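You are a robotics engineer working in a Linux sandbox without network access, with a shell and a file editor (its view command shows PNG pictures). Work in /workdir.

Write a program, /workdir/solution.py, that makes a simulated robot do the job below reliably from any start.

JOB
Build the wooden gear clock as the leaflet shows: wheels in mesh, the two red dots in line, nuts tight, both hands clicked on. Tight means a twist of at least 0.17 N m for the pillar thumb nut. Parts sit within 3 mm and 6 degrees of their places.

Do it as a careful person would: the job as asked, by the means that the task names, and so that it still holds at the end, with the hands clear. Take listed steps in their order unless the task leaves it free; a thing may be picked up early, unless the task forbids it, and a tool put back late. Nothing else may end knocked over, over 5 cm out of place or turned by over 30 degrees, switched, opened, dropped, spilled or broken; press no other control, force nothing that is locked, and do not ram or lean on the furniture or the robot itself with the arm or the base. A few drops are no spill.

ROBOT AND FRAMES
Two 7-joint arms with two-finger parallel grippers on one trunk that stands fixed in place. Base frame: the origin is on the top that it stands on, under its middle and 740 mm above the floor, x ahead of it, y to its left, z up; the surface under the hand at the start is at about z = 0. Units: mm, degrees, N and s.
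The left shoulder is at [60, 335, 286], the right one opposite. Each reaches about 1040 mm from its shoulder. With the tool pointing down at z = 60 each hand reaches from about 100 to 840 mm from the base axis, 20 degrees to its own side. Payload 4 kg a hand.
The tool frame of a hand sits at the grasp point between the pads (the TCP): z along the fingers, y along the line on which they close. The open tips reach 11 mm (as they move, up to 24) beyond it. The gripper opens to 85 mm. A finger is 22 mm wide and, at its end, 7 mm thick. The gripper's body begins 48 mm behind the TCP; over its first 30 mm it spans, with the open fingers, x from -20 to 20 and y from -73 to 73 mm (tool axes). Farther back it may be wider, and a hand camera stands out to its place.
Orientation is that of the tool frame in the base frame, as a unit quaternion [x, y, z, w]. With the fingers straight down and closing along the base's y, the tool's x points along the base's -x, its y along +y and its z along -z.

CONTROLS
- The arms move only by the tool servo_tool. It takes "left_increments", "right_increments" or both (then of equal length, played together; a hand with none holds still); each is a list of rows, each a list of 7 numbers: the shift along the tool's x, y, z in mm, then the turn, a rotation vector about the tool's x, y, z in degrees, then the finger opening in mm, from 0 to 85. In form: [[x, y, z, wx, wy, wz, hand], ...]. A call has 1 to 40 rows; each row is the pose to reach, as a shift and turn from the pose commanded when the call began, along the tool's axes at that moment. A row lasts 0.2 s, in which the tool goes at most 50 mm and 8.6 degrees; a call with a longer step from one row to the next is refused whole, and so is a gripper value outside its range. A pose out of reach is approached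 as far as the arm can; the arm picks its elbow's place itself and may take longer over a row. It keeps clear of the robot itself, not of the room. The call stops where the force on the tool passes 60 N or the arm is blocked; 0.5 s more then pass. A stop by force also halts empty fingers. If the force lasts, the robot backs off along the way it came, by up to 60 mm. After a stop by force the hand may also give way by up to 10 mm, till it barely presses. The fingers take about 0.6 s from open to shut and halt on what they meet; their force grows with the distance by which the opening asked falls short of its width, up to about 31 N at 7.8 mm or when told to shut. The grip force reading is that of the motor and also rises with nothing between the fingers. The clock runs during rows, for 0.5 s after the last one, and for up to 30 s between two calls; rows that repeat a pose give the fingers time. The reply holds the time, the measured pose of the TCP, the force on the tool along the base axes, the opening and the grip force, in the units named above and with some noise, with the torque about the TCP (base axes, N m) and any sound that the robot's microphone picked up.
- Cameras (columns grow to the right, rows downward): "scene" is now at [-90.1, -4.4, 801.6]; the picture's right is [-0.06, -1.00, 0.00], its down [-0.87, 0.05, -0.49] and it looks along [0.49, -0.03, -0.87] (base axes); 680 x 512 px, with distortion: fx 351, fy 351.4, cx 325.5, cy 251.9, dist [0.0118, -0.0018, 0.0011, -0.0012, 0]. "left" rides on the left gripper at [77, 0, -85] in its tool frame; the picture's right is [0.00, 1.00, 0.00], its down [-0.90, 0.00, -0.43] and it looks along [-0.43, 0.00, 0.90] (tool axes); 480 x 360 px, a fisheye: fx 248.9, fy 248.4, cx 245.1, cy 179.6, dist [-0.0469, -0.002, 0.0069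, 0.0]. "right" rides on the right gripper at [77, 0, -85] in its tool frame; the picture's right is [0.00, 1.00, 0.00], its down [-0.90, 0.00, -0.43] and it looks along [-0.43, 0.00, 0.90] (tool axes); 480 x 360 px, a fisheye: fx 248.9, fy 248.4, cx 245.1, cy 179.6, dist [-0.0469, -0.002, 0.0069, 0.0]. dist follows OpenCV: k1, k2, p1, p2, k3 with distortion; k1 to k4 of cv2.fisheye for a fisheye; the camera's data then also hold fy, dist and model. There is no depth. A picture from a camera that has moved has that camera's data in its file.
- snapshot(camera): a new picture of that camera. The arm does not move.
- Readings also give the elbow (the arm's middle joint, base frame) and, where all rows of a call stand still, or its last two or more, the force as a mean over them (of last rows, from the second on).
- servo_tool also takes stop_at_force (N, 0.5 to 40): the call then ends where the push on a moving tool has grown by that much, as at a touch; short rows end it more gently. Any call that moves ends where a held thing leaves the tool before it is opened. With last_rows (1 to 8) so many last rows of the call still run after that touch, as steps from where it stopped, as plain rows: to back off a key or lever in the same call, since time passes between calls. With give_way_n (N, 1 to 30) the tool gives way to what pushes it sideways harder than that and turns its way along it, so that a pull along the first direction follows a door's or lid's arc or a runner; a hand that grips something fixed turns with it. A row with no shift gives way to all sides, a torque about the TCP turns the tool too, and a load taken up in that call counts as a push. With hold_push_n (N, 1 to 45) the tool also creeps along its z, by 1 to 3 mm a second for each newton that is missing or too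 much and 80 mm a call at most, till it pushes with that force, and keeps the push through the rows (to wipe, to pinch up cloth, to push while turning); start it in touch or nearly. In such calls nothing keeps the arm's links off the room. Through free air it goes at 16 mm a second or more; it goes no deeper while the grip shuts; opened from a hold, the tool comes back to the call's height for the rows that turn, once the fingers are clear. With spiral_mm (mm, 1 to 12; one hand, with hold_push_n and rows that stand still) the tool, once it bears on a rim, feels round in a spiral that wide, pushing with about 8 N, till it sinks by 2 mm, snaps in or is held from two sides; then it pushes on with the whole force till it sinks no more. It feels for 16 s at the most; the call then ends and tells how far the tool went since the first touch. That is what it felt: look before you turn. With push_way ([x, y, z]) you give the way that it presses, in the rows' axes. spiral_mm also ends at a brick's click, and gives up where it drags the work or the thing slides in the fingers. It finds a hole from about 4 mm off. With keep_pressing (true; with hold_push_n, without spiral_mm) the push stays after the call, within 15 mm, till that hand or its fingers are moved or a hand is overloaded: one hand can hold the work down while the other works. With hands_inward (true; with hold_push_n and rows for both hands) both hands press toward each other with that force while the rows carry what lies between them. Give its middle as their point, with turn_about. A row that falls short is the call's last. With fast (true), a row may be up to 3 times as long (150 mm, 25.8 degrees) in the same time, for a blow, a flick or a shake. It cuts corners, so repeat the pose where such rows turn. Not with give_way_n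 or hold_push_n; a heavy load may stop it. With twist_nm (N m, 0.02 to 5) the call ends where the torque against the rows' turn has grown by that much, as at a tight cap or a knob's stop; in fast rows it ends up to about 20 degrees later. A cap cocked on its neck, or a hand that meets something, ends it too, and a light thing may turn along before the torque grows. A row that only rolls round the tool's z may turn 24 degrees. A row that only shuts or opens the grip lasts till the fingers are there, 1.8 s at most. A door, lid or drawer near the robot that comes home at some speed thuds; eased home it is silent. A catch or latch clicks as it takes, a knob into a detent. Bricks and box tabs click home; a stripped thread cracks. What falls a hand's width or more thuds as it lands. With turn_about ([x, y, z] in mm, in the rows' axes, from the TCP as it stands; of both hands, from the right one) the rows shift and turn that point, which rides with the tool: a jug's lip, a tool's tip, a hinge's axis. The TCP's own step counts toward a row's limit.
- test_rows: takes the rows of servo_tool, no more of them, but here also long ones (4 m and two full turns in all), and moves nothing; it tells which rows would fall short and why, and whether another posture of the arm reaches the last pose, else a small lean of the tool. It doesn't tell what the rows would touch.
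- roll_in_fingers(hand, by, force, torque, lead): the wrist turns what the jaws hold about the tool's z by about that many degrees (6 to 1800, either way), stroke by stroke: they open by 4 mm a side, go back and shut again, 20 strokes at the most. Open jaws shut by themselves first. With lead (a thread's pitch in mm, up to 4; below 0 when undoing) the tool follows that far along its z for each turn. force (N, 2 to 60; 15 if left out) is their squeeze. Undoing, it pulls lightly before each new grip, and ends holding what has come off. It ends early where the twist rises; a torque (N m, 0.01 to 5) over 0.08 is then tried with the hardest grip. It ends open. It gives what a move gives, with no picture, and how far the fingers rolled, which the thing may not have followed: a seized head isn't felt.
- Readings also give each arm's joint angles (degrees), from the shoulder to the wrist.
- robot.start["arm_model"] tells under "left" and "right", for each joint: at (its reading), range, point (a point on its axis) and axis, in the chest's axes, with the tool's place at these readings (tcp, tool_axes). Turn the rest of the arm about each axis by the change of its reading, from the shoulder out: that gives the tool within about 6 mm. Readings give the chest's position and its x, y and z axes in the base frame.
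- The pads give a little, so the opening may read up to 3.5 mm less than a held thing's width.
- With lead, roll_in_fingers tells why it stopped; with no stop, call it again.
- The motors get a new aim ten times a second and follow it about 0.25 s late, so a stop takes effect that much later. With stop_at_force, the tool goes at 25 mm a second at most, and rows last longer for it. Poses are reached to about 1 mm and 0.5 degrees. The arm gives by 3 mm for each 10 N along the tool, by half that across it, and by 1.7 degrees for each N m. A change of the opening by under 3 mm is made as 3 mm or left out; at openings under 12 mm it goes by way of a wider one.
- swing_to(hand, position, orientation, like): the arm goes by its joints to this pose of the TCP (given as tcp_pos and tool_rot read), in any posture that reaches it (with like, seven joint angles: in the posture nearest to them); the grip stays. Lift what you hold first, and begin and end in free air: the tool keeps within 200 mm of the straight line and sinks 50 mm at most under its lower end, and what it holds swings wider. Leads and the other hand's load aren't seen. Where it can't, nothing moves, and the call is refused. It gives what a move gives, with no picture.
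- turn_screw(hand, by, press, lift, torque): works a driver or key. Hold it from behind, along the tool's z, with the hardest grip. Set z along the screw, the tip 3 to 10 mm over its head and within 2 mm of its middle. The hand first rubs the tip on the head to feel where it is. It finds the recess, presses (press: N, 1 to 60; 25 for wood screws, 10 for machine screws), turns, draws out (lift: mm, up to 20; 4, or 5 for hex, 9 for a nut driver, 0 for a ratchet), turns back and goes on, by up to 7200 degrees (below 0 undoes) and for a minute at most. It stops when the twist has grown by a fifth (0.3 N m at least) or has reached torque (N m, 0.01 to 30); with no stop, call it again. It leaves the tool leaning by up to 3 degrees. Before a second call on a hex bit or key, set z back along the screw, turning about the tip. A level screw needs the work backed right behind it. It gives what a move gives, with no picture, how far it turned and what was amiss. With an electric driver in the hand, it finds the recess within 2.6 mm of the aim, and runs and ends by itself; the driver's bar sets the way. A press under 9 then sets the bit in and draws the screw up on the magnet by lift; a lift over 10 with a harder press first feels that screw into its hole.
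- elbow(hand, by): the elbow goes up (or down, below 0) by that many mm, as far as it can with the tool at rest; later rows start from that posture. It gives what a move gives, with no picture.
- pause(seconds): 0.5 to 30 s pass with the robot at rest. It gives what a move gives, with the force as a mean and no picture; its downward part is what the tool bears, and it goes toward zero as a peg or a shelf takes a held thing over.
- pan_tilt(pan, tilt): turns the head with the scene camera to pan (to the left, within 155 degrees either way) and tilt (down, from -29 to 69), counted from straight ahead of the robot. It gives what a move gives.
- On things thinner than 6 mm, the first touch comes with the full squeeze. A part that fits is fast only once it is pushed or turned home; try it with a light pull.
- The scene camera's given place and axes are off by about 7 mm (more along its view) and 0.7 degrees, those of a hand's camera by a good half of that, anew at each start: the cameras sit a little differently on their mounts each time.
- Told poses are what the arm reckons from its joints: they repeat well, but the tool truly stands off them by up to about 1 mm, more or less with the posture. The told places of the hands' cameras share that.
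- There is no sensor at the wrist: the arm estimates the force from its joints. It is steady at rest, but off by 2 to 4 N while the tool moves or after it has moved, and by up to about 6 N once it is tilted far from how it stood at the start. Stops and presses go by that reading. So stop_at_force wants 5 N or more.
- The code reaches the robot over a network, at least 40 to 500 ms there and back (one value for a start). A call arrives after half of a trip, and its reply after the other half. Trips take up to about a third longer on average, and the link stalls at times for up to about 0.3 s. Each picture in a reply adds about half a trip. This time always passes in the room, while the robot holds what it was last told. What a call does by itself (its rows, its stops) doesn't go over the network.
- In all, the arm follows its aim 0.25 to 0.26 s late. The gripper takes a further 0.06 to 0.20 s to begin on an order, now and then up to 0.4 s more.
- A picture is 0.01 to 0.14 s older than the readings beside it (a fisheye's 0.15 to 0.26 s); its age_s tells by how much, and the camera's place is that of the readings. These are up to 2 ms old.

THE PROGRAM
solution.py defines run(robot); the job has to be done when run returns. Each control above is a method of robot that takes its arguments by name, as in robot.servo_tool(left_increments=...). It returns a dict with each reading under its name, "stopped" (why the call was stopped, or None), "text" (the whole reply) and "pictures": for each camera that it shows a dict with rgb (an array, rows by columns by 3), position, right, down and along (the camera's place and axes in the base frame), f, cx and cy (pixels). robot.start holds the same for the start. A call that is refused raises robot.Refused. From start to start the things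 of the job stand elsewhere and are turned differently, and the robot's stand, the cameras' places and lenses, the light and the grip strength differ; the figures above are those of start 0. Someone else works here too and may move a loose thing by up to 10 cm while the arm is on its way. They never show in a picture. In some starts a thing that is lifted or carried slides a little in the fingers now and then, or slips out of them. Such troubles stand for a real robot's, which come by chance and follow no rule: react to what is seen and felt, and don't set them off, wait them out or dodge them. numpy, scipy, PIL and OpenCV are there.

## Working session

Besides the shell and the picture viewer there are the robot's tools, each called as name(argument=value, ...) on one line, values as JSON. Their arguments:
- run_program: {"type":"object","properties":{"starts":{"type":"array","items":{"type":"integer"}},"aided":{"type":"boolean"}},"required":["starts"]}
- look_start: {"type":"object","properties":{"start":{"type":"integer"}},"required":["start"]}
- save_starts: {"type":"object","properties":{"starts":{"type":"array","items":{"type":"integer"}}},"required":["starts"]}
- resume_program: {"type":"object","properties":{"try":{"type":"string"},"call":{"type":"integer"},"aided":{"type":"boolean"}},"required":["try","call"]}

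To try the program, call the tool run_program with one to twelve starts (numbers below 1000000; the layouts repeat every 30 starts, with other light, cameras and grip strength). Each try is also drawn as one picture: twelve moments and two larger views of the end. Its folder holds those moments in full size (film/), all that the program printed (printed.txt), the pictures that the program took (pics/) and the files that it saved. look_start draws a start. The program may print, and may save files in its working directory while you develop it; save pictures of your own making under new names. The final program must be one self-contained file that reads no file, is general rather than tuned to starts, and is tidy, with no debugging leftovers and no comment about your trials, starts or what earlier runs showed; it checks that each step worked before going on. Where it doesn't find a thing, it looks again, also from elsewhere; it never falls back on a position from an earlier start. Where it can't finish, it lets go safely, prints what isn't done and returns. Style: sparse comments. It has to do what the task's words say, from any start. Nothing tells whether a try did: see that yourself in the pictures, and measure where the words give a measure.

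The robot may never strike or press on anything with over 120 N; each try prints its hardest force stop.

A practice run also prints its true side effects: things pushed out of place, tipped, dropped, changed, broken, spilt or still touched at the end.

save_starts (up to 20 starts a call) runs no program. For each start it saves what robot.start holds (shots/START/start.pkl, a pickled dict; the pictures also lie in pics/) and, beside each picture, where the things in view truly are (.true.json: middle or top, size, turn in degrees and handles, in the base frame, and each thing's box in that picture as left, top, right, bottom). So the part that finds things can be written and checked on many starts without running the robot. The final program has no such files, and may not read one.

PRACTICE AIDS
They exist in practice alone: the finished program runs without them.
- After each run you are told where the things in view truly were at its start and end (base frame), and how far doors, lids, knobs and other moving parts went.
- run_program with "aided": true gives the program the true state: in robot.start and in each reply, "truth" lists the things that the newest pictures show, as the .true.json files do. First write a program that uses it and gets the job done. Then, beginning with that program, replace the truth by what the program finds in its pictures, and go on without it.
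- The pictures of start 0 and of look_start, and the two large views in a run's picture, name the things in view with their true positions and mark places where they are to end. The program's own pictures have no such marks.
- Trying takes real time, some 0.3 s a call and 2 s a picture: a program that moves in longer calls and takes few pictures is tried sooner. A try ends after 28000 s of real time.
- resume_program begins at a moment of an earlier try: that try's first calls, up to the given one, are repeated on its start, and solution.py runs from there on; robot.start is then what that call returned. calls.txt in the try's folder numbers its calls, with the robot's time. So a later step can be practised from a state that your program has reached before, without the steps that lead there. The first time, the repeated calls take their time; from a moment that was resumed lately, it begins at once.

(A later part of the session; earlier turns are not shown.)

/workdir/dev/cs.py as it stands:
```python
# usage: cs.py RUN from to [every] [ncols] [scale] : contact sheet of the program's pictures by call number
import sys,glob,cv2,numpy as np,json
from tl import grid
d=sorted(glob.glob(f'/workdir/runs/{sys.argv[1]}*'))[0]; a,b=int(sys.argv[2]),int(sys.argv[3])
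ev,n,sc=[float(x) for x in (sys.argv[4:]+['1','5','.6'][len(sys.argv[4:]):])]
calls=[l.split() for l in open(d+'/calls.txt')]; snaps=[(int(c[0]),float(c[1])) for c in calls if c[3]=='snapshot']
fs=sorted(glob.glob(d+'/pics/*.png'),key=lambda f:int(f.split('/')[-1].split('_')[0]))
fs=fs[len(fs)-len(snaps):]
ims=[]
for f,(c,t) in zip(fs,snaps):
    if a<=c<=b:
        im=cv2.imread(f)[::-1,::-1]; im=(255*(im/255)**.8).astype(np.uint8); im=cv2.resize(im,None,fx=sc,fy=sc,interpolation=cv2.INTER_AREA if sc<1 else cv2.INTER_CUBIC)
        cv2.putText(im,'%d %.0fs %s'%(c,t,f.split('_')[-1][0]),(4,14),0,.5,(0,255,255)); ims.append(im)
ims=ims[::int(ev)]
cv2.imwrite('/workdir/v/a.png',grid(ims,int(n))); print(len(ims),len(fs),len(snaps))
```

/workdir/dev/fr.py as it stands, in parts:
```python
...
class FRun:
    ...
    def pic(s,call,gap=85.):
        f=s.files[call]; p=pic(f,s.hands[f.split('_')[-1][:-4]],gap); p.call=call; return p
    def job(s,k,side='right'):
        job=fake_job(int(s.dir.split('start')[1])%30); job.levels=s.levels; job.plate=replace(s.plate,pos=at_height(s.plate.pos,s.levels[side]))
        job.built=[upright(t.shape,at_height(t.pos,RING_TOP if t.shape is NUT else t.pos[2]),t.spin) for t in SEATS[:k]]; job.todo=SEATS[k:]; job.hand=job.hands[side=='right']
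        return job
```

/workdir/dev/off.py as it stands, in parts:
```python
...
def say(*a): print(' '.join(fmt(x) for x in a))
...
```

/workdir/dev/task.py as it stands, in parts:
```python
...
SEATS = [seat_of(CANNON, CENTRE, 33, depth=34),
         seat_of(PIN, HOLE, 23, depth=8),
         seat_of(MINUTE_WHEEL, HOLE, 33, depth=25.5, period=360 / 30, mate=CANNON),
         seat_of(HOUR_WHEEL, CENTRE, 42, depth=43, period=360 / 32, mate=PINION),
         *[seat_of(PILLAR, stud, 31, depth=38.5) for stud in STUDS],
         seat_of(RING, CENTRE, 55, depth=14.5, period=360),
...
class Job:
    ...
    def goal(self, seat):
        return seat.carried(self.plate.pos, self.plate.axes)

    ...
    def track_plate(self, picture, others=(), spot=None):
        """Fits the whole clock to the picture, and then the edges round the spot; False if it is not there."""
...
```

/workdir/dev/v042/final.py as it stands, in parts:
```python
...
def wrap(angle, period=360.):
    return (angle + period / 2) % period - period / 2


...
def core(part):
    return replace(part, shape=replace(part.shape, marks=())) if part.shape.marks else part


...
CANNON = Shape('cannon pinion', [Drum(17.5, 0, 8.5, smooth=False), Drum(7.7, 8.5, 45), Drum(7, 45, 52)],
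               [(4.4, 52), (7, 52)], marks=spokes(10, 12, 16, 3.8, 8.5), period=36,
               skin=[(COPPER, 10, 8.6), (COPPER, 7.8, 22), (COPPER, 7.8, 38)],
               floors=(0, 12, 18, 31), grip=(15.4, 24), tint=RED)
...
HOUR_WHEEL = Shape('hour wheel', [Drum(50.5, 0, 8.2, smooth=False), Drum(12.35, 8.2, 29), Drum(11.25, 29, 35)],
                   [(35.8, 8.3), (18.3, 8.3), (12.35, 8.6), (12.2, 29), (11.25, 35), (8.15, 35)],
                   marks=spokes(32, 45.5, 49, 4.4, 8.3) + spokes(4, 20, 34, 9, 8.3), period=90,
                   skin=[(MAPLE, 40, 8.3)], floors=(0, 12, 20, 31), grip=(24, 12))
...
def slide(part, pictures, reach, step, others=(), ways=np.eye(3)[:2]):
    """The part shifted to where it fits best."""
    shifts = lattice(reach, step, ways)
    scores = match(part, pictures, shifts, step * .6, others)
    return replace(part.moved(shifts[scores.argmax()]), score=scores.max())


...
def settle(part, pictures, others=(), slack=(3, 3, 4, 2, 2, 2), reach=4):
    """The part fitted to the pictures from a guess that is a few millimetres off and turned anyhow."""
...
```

```bash
cd /workdir/dev; cat motion.py; python3 cs.py 042_start190 60 300 2 6 .5
```

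```text
# ---------------------------------------------------------------- arms

CAMERA_PLACE = np.array([77., 0., -85.])
UPPER_ARM, FOREARM, WRIST_BACK = 421., 314., 310.
REACH = (258., 705.)
SAFE_HEIGHT = 122.
FORWARD_LIMIT = 500.


def tool_axes(yaw, pitch=0., roll=0.):
    """Fingers down with the camera behind the heading `yaw`; pitch swings the tips toward it, roll to its left."""
    return turn([0, 0, yaw]) @ turn([roll, 0, 0]) @ turn([0, 180 - pitch, 0])


def pitch_of(axes):
    return math.degrees(math.atan2(-axes[2, 0], -axes[2, 2]))


def slope(direction):
    return math.degrees(math.asin(np.clip(direction[2], -1, 1)))


def tip_reach(gap):
    """How far the finger tips stand beyond the TCP at this opening."""
    return math.sqrt(57.15 ** 2 - (gap / 2 - 6) ** 2) - 33.15


def steps(start, end, length):
    """The rows of a straight move between two (position, axes) poses, at most `length` mm each."""
    shift, twist = end[0] - start[0], turn_vector(end[1] @ start[1].T)
    n = min(40, max(1, math.ceil(np.linalg.norm(shift) / length), math.ceil(np.linalg.norm(twist) / 8)))
    return [(start[0] + t * shift, turn(t * twist) @ start[1]) for t in np.arange(1, n + 1) / n]


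class Hand:
    def __init__(self, robot, side):
        self.robot, self.side = robot, side
        self.sign = 1 if side == 'left' else -1
        start = robot.start
        self.shoulder = np.array(start['chest position']) + start['arm_model'][side]['point'][1]
        self.mount = np.zeros(6)
        self.parked = False
        self.held, self.held_gap = None, 0.
        self.sounds = []
        self.read(start)
        self.aim = self.pos, self.axes
        self.opening = min(85., self.gap)

    def read(self, reply):
        self.pos = np.array(reply[self.side + '_tcp_pos'], float)
        self.axes = Rotation.from_quat(reply[self.side + '_tool_rot']).as_matrix()
        self.force = np.array(reply[self.side + '_ft_force'], float)
        self.gap = reply[self.side + '_finger_gap']
        self.joints = reply[self.side + '_joint angles']
        self.stopped = reply['stopped']
        self.sounds += [line for line in reply['text'].splitlines() if line.startswith('heard')]

    @property
    def load(self):
        return self.held.carried(self.pos, self.axes)

    @property
    def clicked(self):
        return any('snap' in sound or 'click' in sound for sound in self.sounds)

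    def wrist(self, pos, axes):
        return pos - WRIST_BACK * axes[:, 2] - self.shoulder

    @property
    def yaw(self):
        """The tool's heading, counted on through the range of the last joint."""
        pos, axes = self.aim
        rolled = self.joints[6] + self.joints[4] * math.cos(math.radians(self.joints[5]))
        rough = bearing(self.wrist(pos, axes)) + self.sign * (180 - rolled)
        return rough + wrap(bearing(axes[:, 1]) - 90 - rough)

    def reaches(self, pos, yaw, pitch, roll=0.):
        axes = tool_axes(yaw, pitch, roll)
        wrist = self.wrist(pos, axes)
        span, way = np.linalg.norm(wrist), bearing(wrist)
        if not (REACH[0] < span < REACH[1] and 20 < self.sign * (yaw - way) < 340 and math.hypot(*wrist[:2]) > 200):
            return False
        droop = math.acos((FOREARM ** 2 + span ** 2 - UPPER_ARM ** 2) / (2 * FOREARM * span)) - math.asin(wrist[2] / span)
        if (heading(way) * math.cos(droop) - UP * math.sin(droop)) @ axes[:, 2] < math.cos(math.radians(110)):
            return False
        return apart(pos + axes @ CAMERA_PLACE, self.shoulder) > 92 and apart(pos, self.shoulder) > 70

    def rows(self, poses):
        start, axes = self.aim
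        return [[*map(float, axes.T @ (p - start)), *map(float, turn_vector(axes.T @ r)), float(self.opening)]
                for p, r in poses]

    def play(self, poses, gap=None, **options):
        """Runs through (position, axes) poses and keeps track of where the arm is now aimed."""
        self.opening = self.opening if gap is None else gap
        start = self.aim[0]
        try:
            self.read(self.robot.servo_tool(**{self.side + '_increments': self.rows(poses)}, **options))
        except self.robot.Refused as refusal:
            raise OutOfReach(str(refusal)) from None
        pos, axes = poses[-1]
        if self.stopped:
            way = unit(pos - start)
            pos = start + way * (way @ (self.pos - start))
        shift, twist = self.pos - pos, turn_vector(self.axes @ axes.T)
        lost = np.linalg.norm(shift) > 1.8 or np.linalg.norm(twist) > 1.1 or 'hold_push_n' in options
        share = 1. if lost else .2
        self.aim = pos + share * shift, turn(share * twist) @ axes
        if self.held and (self.gap < self.held_gap - 4 or 'left the tool' in (self.stopped or '')):
            self.held = None
            raise Trouble('it slipped out of the fingers')

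    def line(self, pos, axes=None, step=30., **options):
        """A short straight move, `step` mm a row."""
        self.play(steps(self.aim, (pos, self.aim[1] if axes is None else axes), step), **options)

    def shift(self, by, **options):
        self.line(self.aim[0] + by, **options)

    def stir(self, pose, radius, pivot, twist):
        """Presses down lightly while circling round the pose and rocking about the upright line through `pivot`."""
        centre, poses = at_height(pose.pos, self.aim[0][2]), []
        for k in range(1, 19):
            spin = turn(UP * twist * math.sin(math.radians(40 * k)))
            poses.append((pivot + spin @ (centre - pivot) + heading(30. * k) * radius * (k < 17), spin @ pose.axes))
        self.play(poses, hold_push_n=7, push_way=(-UP @ self.aim[1]).tolist())

    def set_gap(self, gap):
        self.held = None
        self.play([self.aim], gap=gap)

    def take_over(self, reply):
        self.read(reply)
        self.aim = self.pos, self.axes

    def look(self):
        self.read(self.robot.pause(seconds=.5))
        return Picture(self.robot.snapshot(camera=self.side)['pictures'][self.side], self)

    def route(self, pos, yaw, pitch, via, roll=0.):
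        """Poses up to the height `via`, across with the wrist kept off the shoulder, and down."""
        start, axes = self.aim
        angles0, angles1 = np.array([self.yaw, pitch_of(axes), slope(axes[:, 1])]), np.array([yaw, pitch, roll], float)
        first, last = at_height(start, max(start[2], via)), at_height(pos, max(pos[2], via))
        wrist0, wrist1 = self.wrist(first, axes), self.wrist(last, tool_axes(*angles1))
        nearest = min(REACH[0] + 10, np.linalg.norm(wrist0), np.linalg.norm(wrist1))
        narrowest = min(220, math.hypot(*wrist0[:2]), math.hypot(*wrist1[:2]))
        turn0, turn1 = angles0[0] - bearing(wrist0), yaw - bearing(wrist1)
        shares = np.linspace(0, 1, 81)[1:]
        dense = [(start + t * (first - start), angles0) for t in shares[3::4]]
        for t in shares:
            wrist, angles = wrist0 + t * (wrist1 - wrist0), angles0 + t * (angles1 - angles0)
            wrist[2] = self.wrist(first + t * (last - first), tool_axes(*angles))[2]
            least = max(narrowest, math.sqrt(max(0., nearest ** 2 - wrist[2] ** 2)))
            wrist[:2] *= max(1., least / math.hypot(*wrist[:2]))
            angles[0] = bearing(wrist) + turn0 + t * (turn1 - turn0)
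            dense.append((self.shoulder + wrist + WRIST_BACK * tool_axes(*angles)[:, 2], angles))
        dense += [(last + t * (pos - last), angles1) for t in shares[3::4]]
        poses = [self.aim]
        dense = [(place, tool_axes(*angles)) for place, angles in dense]
        for i, (here, ahead) in enumerate(zip(dense, dense[1:])):
            place, axes = poses[-1]
            far = np.linalg.norm(ahead[0] - place) > 42 or np.linalg.norm(turn_vector(ahead[1] @ axes.T)) > 7.9
            if far or i in (19, 99) and np.linalg.norm(here[0] - place) > 5:
                poses.append(here)
        return [row for pair in zip(poses, poses[1:] + dense[-1:]) for row in steps(*pair, 45)]

    def rehearse(self, poses):
        poses = poses[::-math.ceil(len(poses) / 40)][::-1]
        try:
            return 'fall short' not in self.robot.test_rows(**{self.side + '_increments': self.rows(poses)})['text']
        except self.robot.Refused:
            return False

    def can_travel(self, *goal):
        """Whether the route is within reach, once the shoulder joints are unwound where they are near their ends."""
        wound = max(abs(self.joints[0]), abs(self.joints[2]))
        if wound < 150 and self.rehearse(self.route(*goal)):
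            return True
        if wound < 100:
            return False
        self.park()
        return self.rehearse(self.route(*goal))

    def travel(self, pos, yaw, pitch, via, roll=0., gap=None):
        """A move through free air."""
        self.parked = False
        for attempt in range(4):
            poses = self.route(pos, yaw, pitch, via, roll)
            calls = math.ceil(len(poses) / 20) if abs(yaw - self.yaw) > 165 else math.ceil(len(poses) / 40)
            for part in np.array_split(np.arange(len(poses)), calls):
                self.play([poses[i] for i in part], gap=gap)
                if self.stopped or np.linalg.norm(self.pos - poses[part[-1]][0]) > 8:
                    break
            if np.linalg.norm(self.pos - pos) < 3 and np.linalg.norm(turn_vector(self.axes.T @ poses[-1][1])) < 1.5:
                return
            if self.stopped and 'force' in self.stopped:
                break
        raise OutOfReach(f'the {self.side} arm did not get to {pos.round()}')

    def turned_for(self, pos, yaw):
        """The same heading, counted so that it lies in the range of the last joint."""
        middle = bearing(pos - self.shoulder) + self.sign * 180
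        return middle + wrap(yaw - middle)

    def park(self):
        """Out of the way, high up on its own side and with the elbow up."""
        if self.parked:
            return
        pos, yaw, gap = np.array([330., self.sign * 470, 360]), self.sign * 90, None if self.held else 85
        if abs(self.joints[0]) < 90 and abs(self.joints[2]) < 50 and self.can_travel(pos, yaw, 0, 200):
            self.travel(pos, yaw, 0, 200, gap=gap)
        else:
            log('   swing', self.side, self.joints, self.pos)  #DBG
            self.shift(UP * max(1., pos[2] - self.pos[2]), gap=gap)
            self.take_over(self.robot.swing_to(hand=self.side, position=pos.tolist(),
                                               orientation=Rotation.from_matrix(tool_axes(yaw)).as_quat().tolist(),
                                               like=[self.sign * 25, 5, 0, 95, 0, 80, 115]))
        self.parked = True

    def view(self, point, distance, slant=15., yaw=None, lean=0.):
        """A picture of `point` from about this distance, `slant` degrees off the tool's axis."""
        ray, options = np.array([-math.sin(math.radians(slant)), 0, math.cos(math.radians(slant))]), []
        wanted = self.yaw if yaw is None else yaw
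        for pitch in (0, -10, 10, -20, 20, -30, 30, -40):
            for way in wanted + np.arange(-180, 180, 15):
                axes = tool_axes(way, pitch)
                back = max(distance, (SAFE_HEIGHT + 30 * bool(self.held) - point[2] + (axes @ CAMERA_PLACE)[2]) / -(axes @ ray)[2])
                pos = point - axes @ (CAMERA_PLACE + back * ray)
                way = self.turned_for(pos, way)
                if back < 450 and self.reaches(pos, way, pitch) and pos[0] < FORWARD_LIMIT:
                    options.append((abs(way - wanted) + 5 * abs(pitch - lean), pos, way, pitch))
        for _, pos, way, pitch in sorted(options, key=lambda option: option[0])[:25]:
            if self.can_travel(pos, way, pitch, SAFE_HEIGHT):
                self.travel(pos, way, pitch, SAFE_HEIGHT + 30 * bool(self.held), gap=None if self.held else 85)
                return self.look()
        raise OutOfReach(f'the {self.side} arm cannot look at {point.round()}')

    def views_round(self, point, distance):
        """Slanting pictures of the point from up to three sides."""
        pictures = []
        for swing in (60, 180, 300):
            with suppress(OutOfReach):
                pictures.append(self.view(point, distance, 30, bearing(point - self.shoulder) + self.sign * swing))
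        return pictures
25 374 374
```

View /workdir/v/a.png

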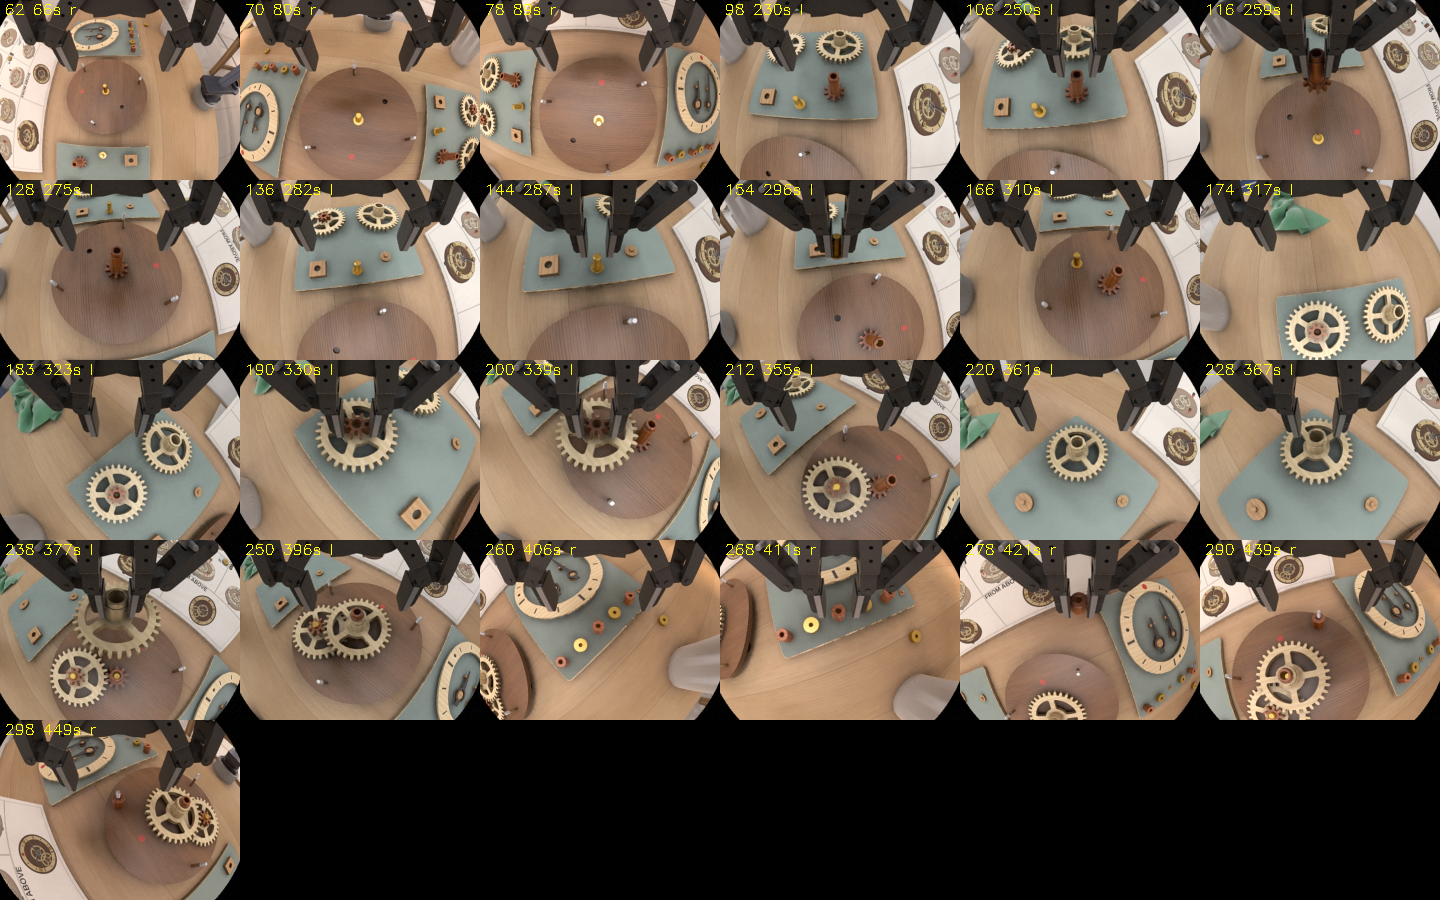

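```bash
cd /workdir/dev; python3 cs.py 042_start190 300 560 2 6 .5
```

```text
26 374 374
```

View /workdir/v/a.png

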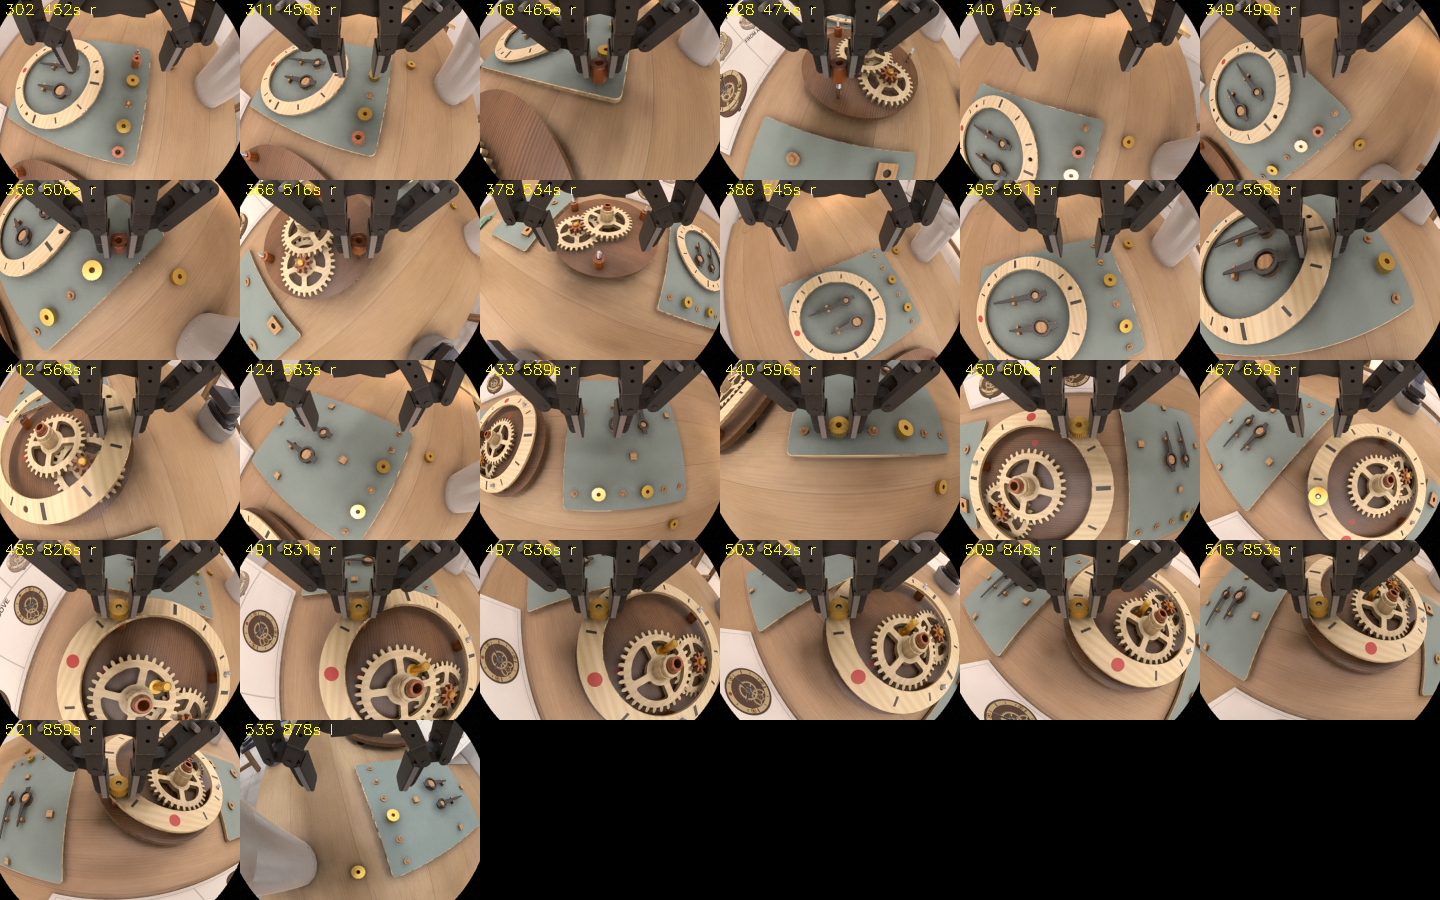

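```bash
cd /workdir/dev; d=$(ls -d ../runs/042_start190*); ls $d; sed -n 455,490p $d/calls.txt | cut -c1-260; python3 cs.py 042_start190 460 488 1 3 1
```

```text
calls.txt
film
film.png
pics
printed.txt
solution.py
455 622.2 s servo_tool
456 626.4 s servo_tool
457 628.2 s servo_tool
458 629.5 s servo_tool
459 629.6 s test_rows
460 631.0 s servo_tool
461 632.0 s pause
462 632.1 s snapshot
463 632.8 s test_rows
464 632.9 s test_rows
465 637.7 s servo_tool
466 638.7 s pause
467 638.8 s snapshot
468 640.0 s servo_tool
469 642.4 s servo_tool
470 677.8 s roll_in_fingers
471 678.5 s servo_tool
472 722.6 s roll_in_fingers
473 723.3 s servo_tool
474 767.3 s roll_in_fingers
475 768.0 s servo_tool
476 810.8 s roll_in_fingers
477 811.5 s servo_tool
478 816.1 s servo_tool
479 820.7 s servo_tool
480 821.7 s pause
481 821.8 s snapshot
482 823.4 s servo_tool
483 824.5 s servo_tool
484 825.6 s pause
485 825.6 s snapshot
486 827.3 s servo_tool
487 828.3 s pause
488 828.4 s snapshot
489 830.0 s servo_tool
490 831.0 s pause
5 374 374
```

View /workdir/v/a.png

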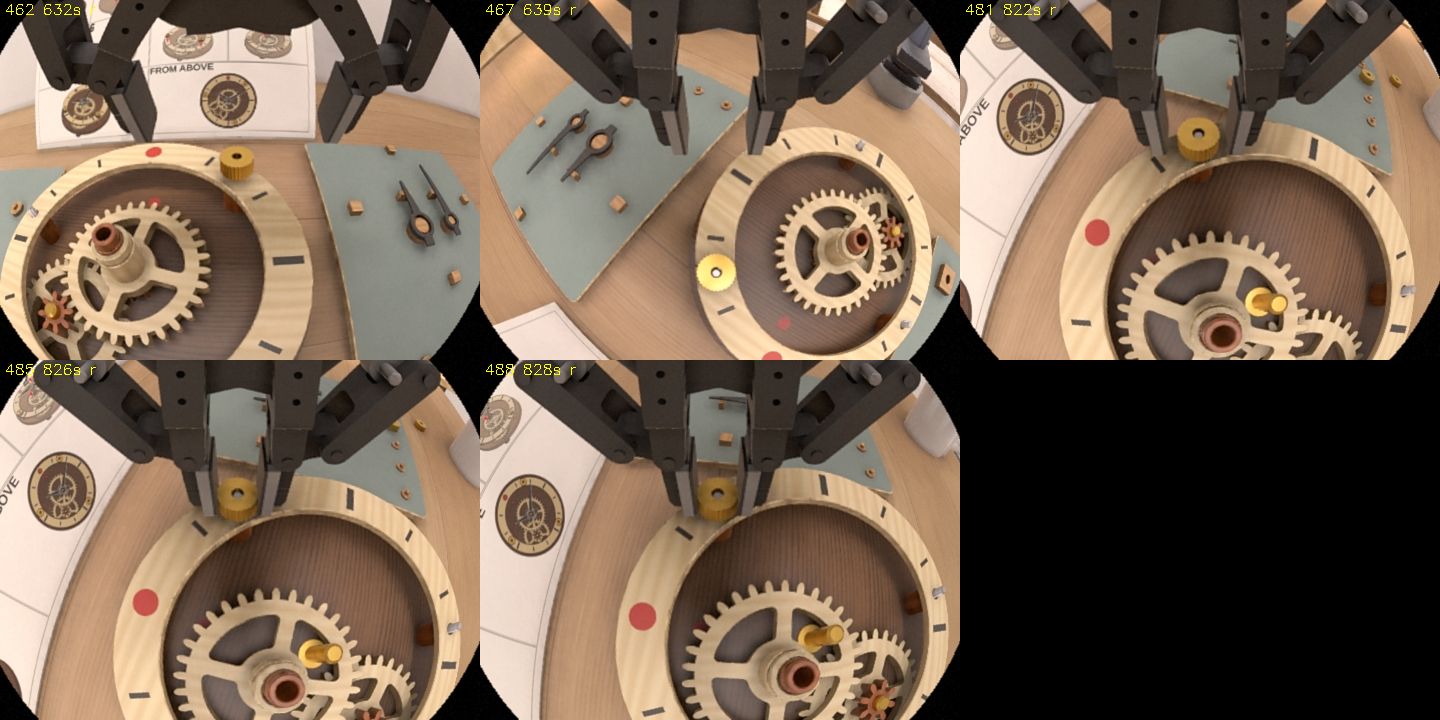

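```bash
cd /workdir/dev; d=$(ls -d ../runs/042_start190*); ls $d/film; cat $d/printed.txt | cut -c1-300
```

```text
00_0s.png
01_54s.png
02_105s.png
03_258s.png
04_396s.png
05_604s.png
06_1063s.png
07_1345s.png
08_1666s.png
09_2062s.png
10_2536s.png
11_3005s.png
Stopped. short hand: it has not stayed on its seat.
Not fitted: short hand, long hand.
```

View /workdir/runs/042_start190/film.png

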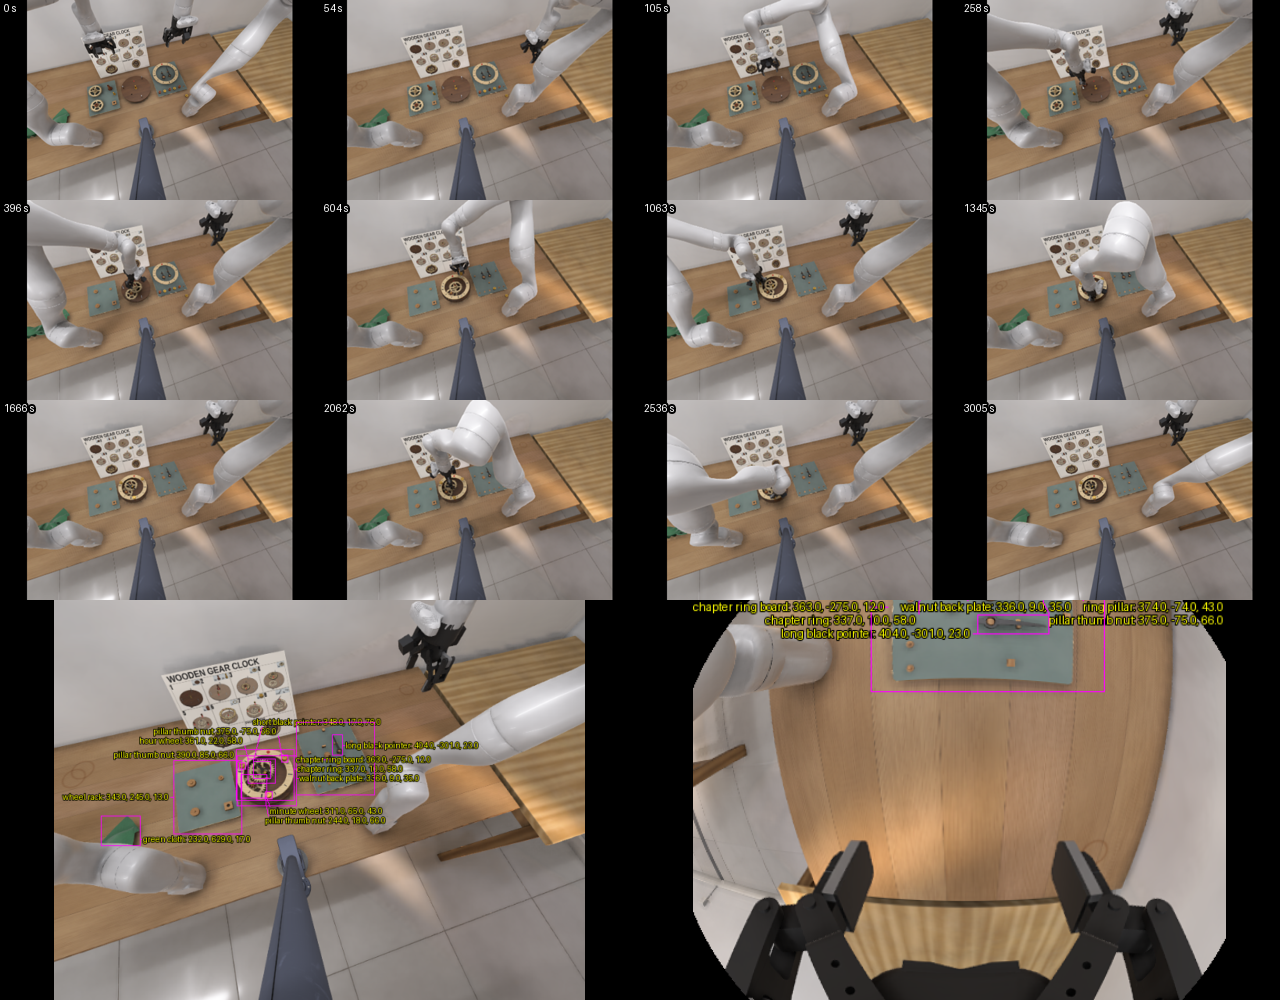

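```bash
cd /workdir/runs; for d in 042_*; do echo -n "$d: "; python3 - "$d" <<'E'
import sys
c=[l.split() for l in open(sys.argv[1]+'/calls.txt')]
t=[float(x[1]) for x in c]; n=[x[3] for x in c]
out=[]
for i in range(len(c)-8):
    if n[i]=='roll_in_fingers' and n[i+2]!='roll_in_fingers':
        j=i+1; s=[]
        while n[j]!='snapshot': s.append('%s%.1f'%(n[j][0],t[j]-t[j-1])); j+=1
        out.append('%s[r%.0f] '%(c[i][0],t[i]-t[i-1])+' '.join(s))
print(' | '.join(out))
E
done
```

```text
042_start181: 539[r43] s0.8 s4.6 s4.6 p1.1 | 647[r43] s0.8 s3.4 s3.2 p1.0 | 779[r42] s0.8 s4.5 s4.6 p1.1
042_start183: 709[r43] s1.0 s3.6 s3.4 p1.3 | 810[r43] s0.9 s3.6 s3.4 p1.3 | 907[r43] s1.0 s3.6 s3.4 p1.3
042_start184: 571[r43] s0.8 s4.6 s4.5 p1.1 | 709[r43] s0.7 s4.6 s4.6 p1.0 | 975[r43] s0.8 s4.6 s4.5 p1.1
042_start185: 464[r42] s1.0 s3.5 s3.3 p1.4 | 566[r42] s1.0 s4.7 s4.7 p1.3 | 661[r43] s1.1 s4.8 s4.7 p1.3
042_start188: 457[r44] s1.0 s4.7 s4.8 p1.2 | 561[r43] s0.9 s4.9 s4.9 p1.2
042_start190: 476[r43] s0.7 s4.6 s4.6 p1.0 | 618[r44] s0.7 s4.6 s4.6 p1.0 | 722[r43] s0.7 s3.4 s3.2 p1.0
042_start193: 486[r43] s1.0 s4.8 s4.7 p1.3 | 591[r44] s0.9 s3.7 s3.3 p1.3 | 728[r43] s0.9 s4.9 s4.7 p1.3
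042_start195: 685[r42] s0.9 s3.8 s3.3 p1.2 | 780[r43] s1.1 s3.6 s3.3 p1.2 | 876[r43] s1.0 s4.8 s4.7 p1.2
042_start198: 615[r43] s0.9 s4.8 s4.7 p1.2 | 708[r42] s1.0 s4.8 s4.8 p1.2 | 973[r43] s1.0 s3.5 s3.4 p1.3
042_start200: 564[r50] s3.8 p1.1
042_start203: 614[r43] s0.8 s4.7 s4.6 p1.2 | 715[r43] s0.9 s3.4 s3.3 p1.2 | 877[r42] s0.9 s4.6 s4.7 p1.1
042_start205: 625[r43] s0.9 s4.7 s4.8 p1.2 | 726[r43] s0.8 s3.6 s3.3 p1.2 | 826[r43] s0.9 s4.8 s4.7 p1.2
```

```bash
cd /workdir/dev; cat off.py; cat > t48.py <<'E'
from fr import *
r=FRun('042_start190'); job=r.job(8)
for c,g in ((462,85),(467,31),(481,31),(485,21),(497,21),(503,21)):
    p=r.pic(c,g); ok=job.track_plate(p)
    say(c,ok,job.plate.pos,job.plate.spin,job.plate.score)
    for s in SEATS[:4]:
        g0=job.goal(s); f=slide(core(g0),[p],40 if s.shape in (CANNON,HOUR_WHEEL) else 4,1.5); f=settle(replace(f,shape=s.shape),[p],slack=(3,3,2,0,0,2))
        say('    ',s.shape.name,f.pos-g0.pos,wrap(f.spin,s.shape.period or 360),f.score)
E
time python3 t48.py
```

```text
# offline helpers on top of the solution's modules
import glob, json, os, pickle, types, sys
os.environ.setdefault('OMP_NUM_THREADS','1')
for _m in ('head','shapes','vision','motion','grips','task'): exec(compile(open(f'/workdir/dev/{_m}.py').read(),_m,'exec'))
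STATE,CALL0,STOP_AT,MAX_TRIES,DROPS,SEED,MIDS=None,0,99,6,0,0,{}
exec(open('/workdir/dev/dbg.py').read())
def tag_picture(p): pass
def show(*a,**k): pass
def say(*a): print(' '.join(fmt(x) for x in a))
def log(*a):
    if os.environ.get('V'): say(*a)
from tl import load, save, grid, gam
class FH:
    def __init__(s, side): s.side = side; s.mount = np.zeros(6)
CT = np.array([[0, 1, 0], [-.9026, 0, -.4305], [-.4305, 0, .9026]]).T
def pic(f, hand, gap=85.):
    d = load(f); u,_,vt=np.linalg.svd(np.array([d['right'],d['down'],d['along']]).T); A = u@vt @ CT.T
    hand.pos, hand.axes, hand.gap = d['position'] - A @ CAMERA_PLACE, A, gap
    p = Picture(d, hand); p.name = f.split('/')[-1][:-4]; return p
def rundir(run): return sorted(glob.glob(f'/workdir/runs/{run}*'))[0]
def pics(run, hand, a=1, b=9999, gap=85.):
    fs=sorted(glob.glob(f'{rundir(run)}/pics/*_{hand.side}.png'), key=lambda f: int(f.split('/')[-1].split('_')[0]))
    return [pic(f, hand, gap) for f in fs if a<=int(f.split('/')[-1].split('_')[0])<=b]
def unpack(p): return p and Part(SHAPES[p[0]],np.array(p[1]),np.array(p[2]),p[3])
class Run:
    def __init__(s,run):
        s.dir=rundir(run); s.name=os.path.basename(s.dir); s.meta,s.cases=pickle.load(open(s.dir+'/cases.pkl','rb'))
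        for c in s.cases:
            c['part'],c['prior']=unpack(c['part']),unpack(c['prior']); c['built']=[unpack(b) for b in c['built']]; c['others']=[unpack(o) for o in c['others']]
            c['others']=[replace(o,shape=joined(c['built'])) if o.shape is PLATE else o for o in c['others']]
        fs=sorted(glob.glob(s.dir+'/pics/*.png'),key=lambda f:int(f.split('/')[-1].split('_')[0])); ks=sorted(s.meta); s.files={}
        J=[(f,np.array(json.load(open(f[:-4]+'.json'))['position'])) for f in fs]; i=0
        for k in ks:
            m=s.meta[k]; e=m['tool'][0]+m['tool'][1]@CAMERA_PLACE
            d=[np.linalg.norm(j[1]-e) for j in J[i:i+14]]
            n=next((n for n,x in enumerate(d) if x<4),int(np.argmin(d)))
            if d[n]>4: print('loose match',k,d[n])
            s.files[k]=J[i+n][0]; i+=n+1
        s.mounts={s.meta[c['call']]['side']:c['mount'] for c in s.cases}
    def pic(s,call):
        m=s.meta[call]; h=FH(m['side']); h.mount=s.mounts.get(h.side,np.zeros(6)).copy(); h.pos,h.axes,h.gap=m['tool']
        p=Picture(load(s.files[call]),h); p.call=call; DBG['truth']=m['truth']; return p
def overlay(p, parts, centre=None, half=40, zoom=4, others=(), g=.8, draw=True, text=''):
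    c = p.project(parts[0].middle if centre is None else centre) if half else np.array([240, 180])
    hx, hy = (half, half) if half else (240, 180)
    M = np.array([[zoom, 0, zoom * (hx - c[0])], [0, zoom, zoom * (hy - c[1])]], float)
    im = cv2.warpAffine(gam(p.rgb, g), M, (int(2 * hx * zoom), int(2 * hy * zoom)), flags=cv2.INTER_CUBIC)
    for q in parts if draw else []:
        pts = p.trace(q, [o for o in list(parts) + list(others) if o is not q])[0]
        for u, v in p.project(pts) @ M[:, :2].T + M[:, 2]:
            if 0 <= v < im.shape[0] - 1 and 0 <= u < im.shape[1] - 1: im[int(round(v)), int(round(u))] = (0, 255, 255)
            if zoom >= 3: cv2.circle(im, (int(round(u)), int(round(v))), 1, (0, 255, 255), -1)
    im=np.ascontiguousarray(im[::-1, ::-1]); cv2.putText(im,text,(4,14),0,.5,(255,255,0)); return im
def fake_job(start=0):
    st=pickle.load(open(f'/workdir/shots/{start}/start.pkl','rb')); st.setdefault('stopped',None); st.setdefault('text','')
    job=Job(types.SimpleNamespace(start=st,pause=lambda **k:None))
    for h in job.hands:
        h.pos,h.axes=np.array([330.,h.sign*470,360]),tool_axes(h.sign*90); h.aim=h.pos,h.axes; h.joints=[h.sign*25,5,0,95,0,80,115]
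    return job
np.set_printoptions(precision=2, suppress=True, linewidth=170)
left [0.16 1.13 -1.73 -0.37 -0.24 0.16] [330.0 -10.4 -0.61] -0.10 0.78
right [0.77 1.68 -1.97 -0.25 0.37 -0.06] [332.4 -9.50 -0.75] 0.03 0.79
462 True [332.6 -9.44 -0.75] 0.12 0.73
     cannon pinion [0.50 0.47 -1.28] 10.7 0.09
     arbor pin [-1.27 -3.99 -0.31] 0.12 0.09
     minute wheel [0.08 -0.89 0.89] -7.10 0.39
     hour wheel [-0.07 -0.21 0.32] -10.7 0.73
467 True [332.6 -9.19 -0.75] 0.24 0.78
     cannon pinion [29.5 3.97 1.95] -4.84 0.09
     arbor pin [0.90 -0.54 -0.30] 0.24 0.07
     minute wheel [0.29 -0.34 0.23] -7.17 0.34
     hour wheel [-0.17 0.06 -0.02] -10.7 0.74
481 True [332.8 -8.76 -0.75] -0.24 0.42
     cannon pinion [20.7 18.3 -2.82] -4.20 0.19
     arbor pin [-7.00 -7.00 0.00] -0.24 0.00
     minute wheel [0.30 -0.75 1.19] -31.7 0.59
     hour wheel [21.1 18.8 -1.56] 2.03 0.64
485 True [333.0 -8.78 -0.75] -0.23 0.41
     cannon pinion [19.9 19.0 -5.22] -2.22 0.25
     arbor pin [-0.54 -2.40 0.19] -0.23 0.09
     minute wheel [0.45 -0.69 1.41] -31.7 0.57
     hour wheel [21.0 18.8 -1.50] 2.14 0.62
497 True [333.1 -9.02 -0.75] -0.03 0.52
     cannon pinion [21.2 18.8 -1.92] -2.89 0.10
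     arbor pin [-8.06 1.93 -0.24] -0.03 0.08
     minute wheel [0.05 -0.19 0.40] -31.9 0.47
     hour wheel [21.4 19.1 -1.25] 2.07 0.75
503 True [333.1 -9.10 -0.75] -0.16 0.57
     cannon pinion [19.7 19.2 -3.40] -2.04 0.09
     arbor pin [2.35 -0.89 0.77] -0.16 0.04
     minute wheel [-0.70 0.10 -0.12] -32.1 0.42
     hour wheel [21.4 19.1 -1.39] 1.89 0.71
real	0m23.134s
user	0m22.339s
sys	0m0.481s
```

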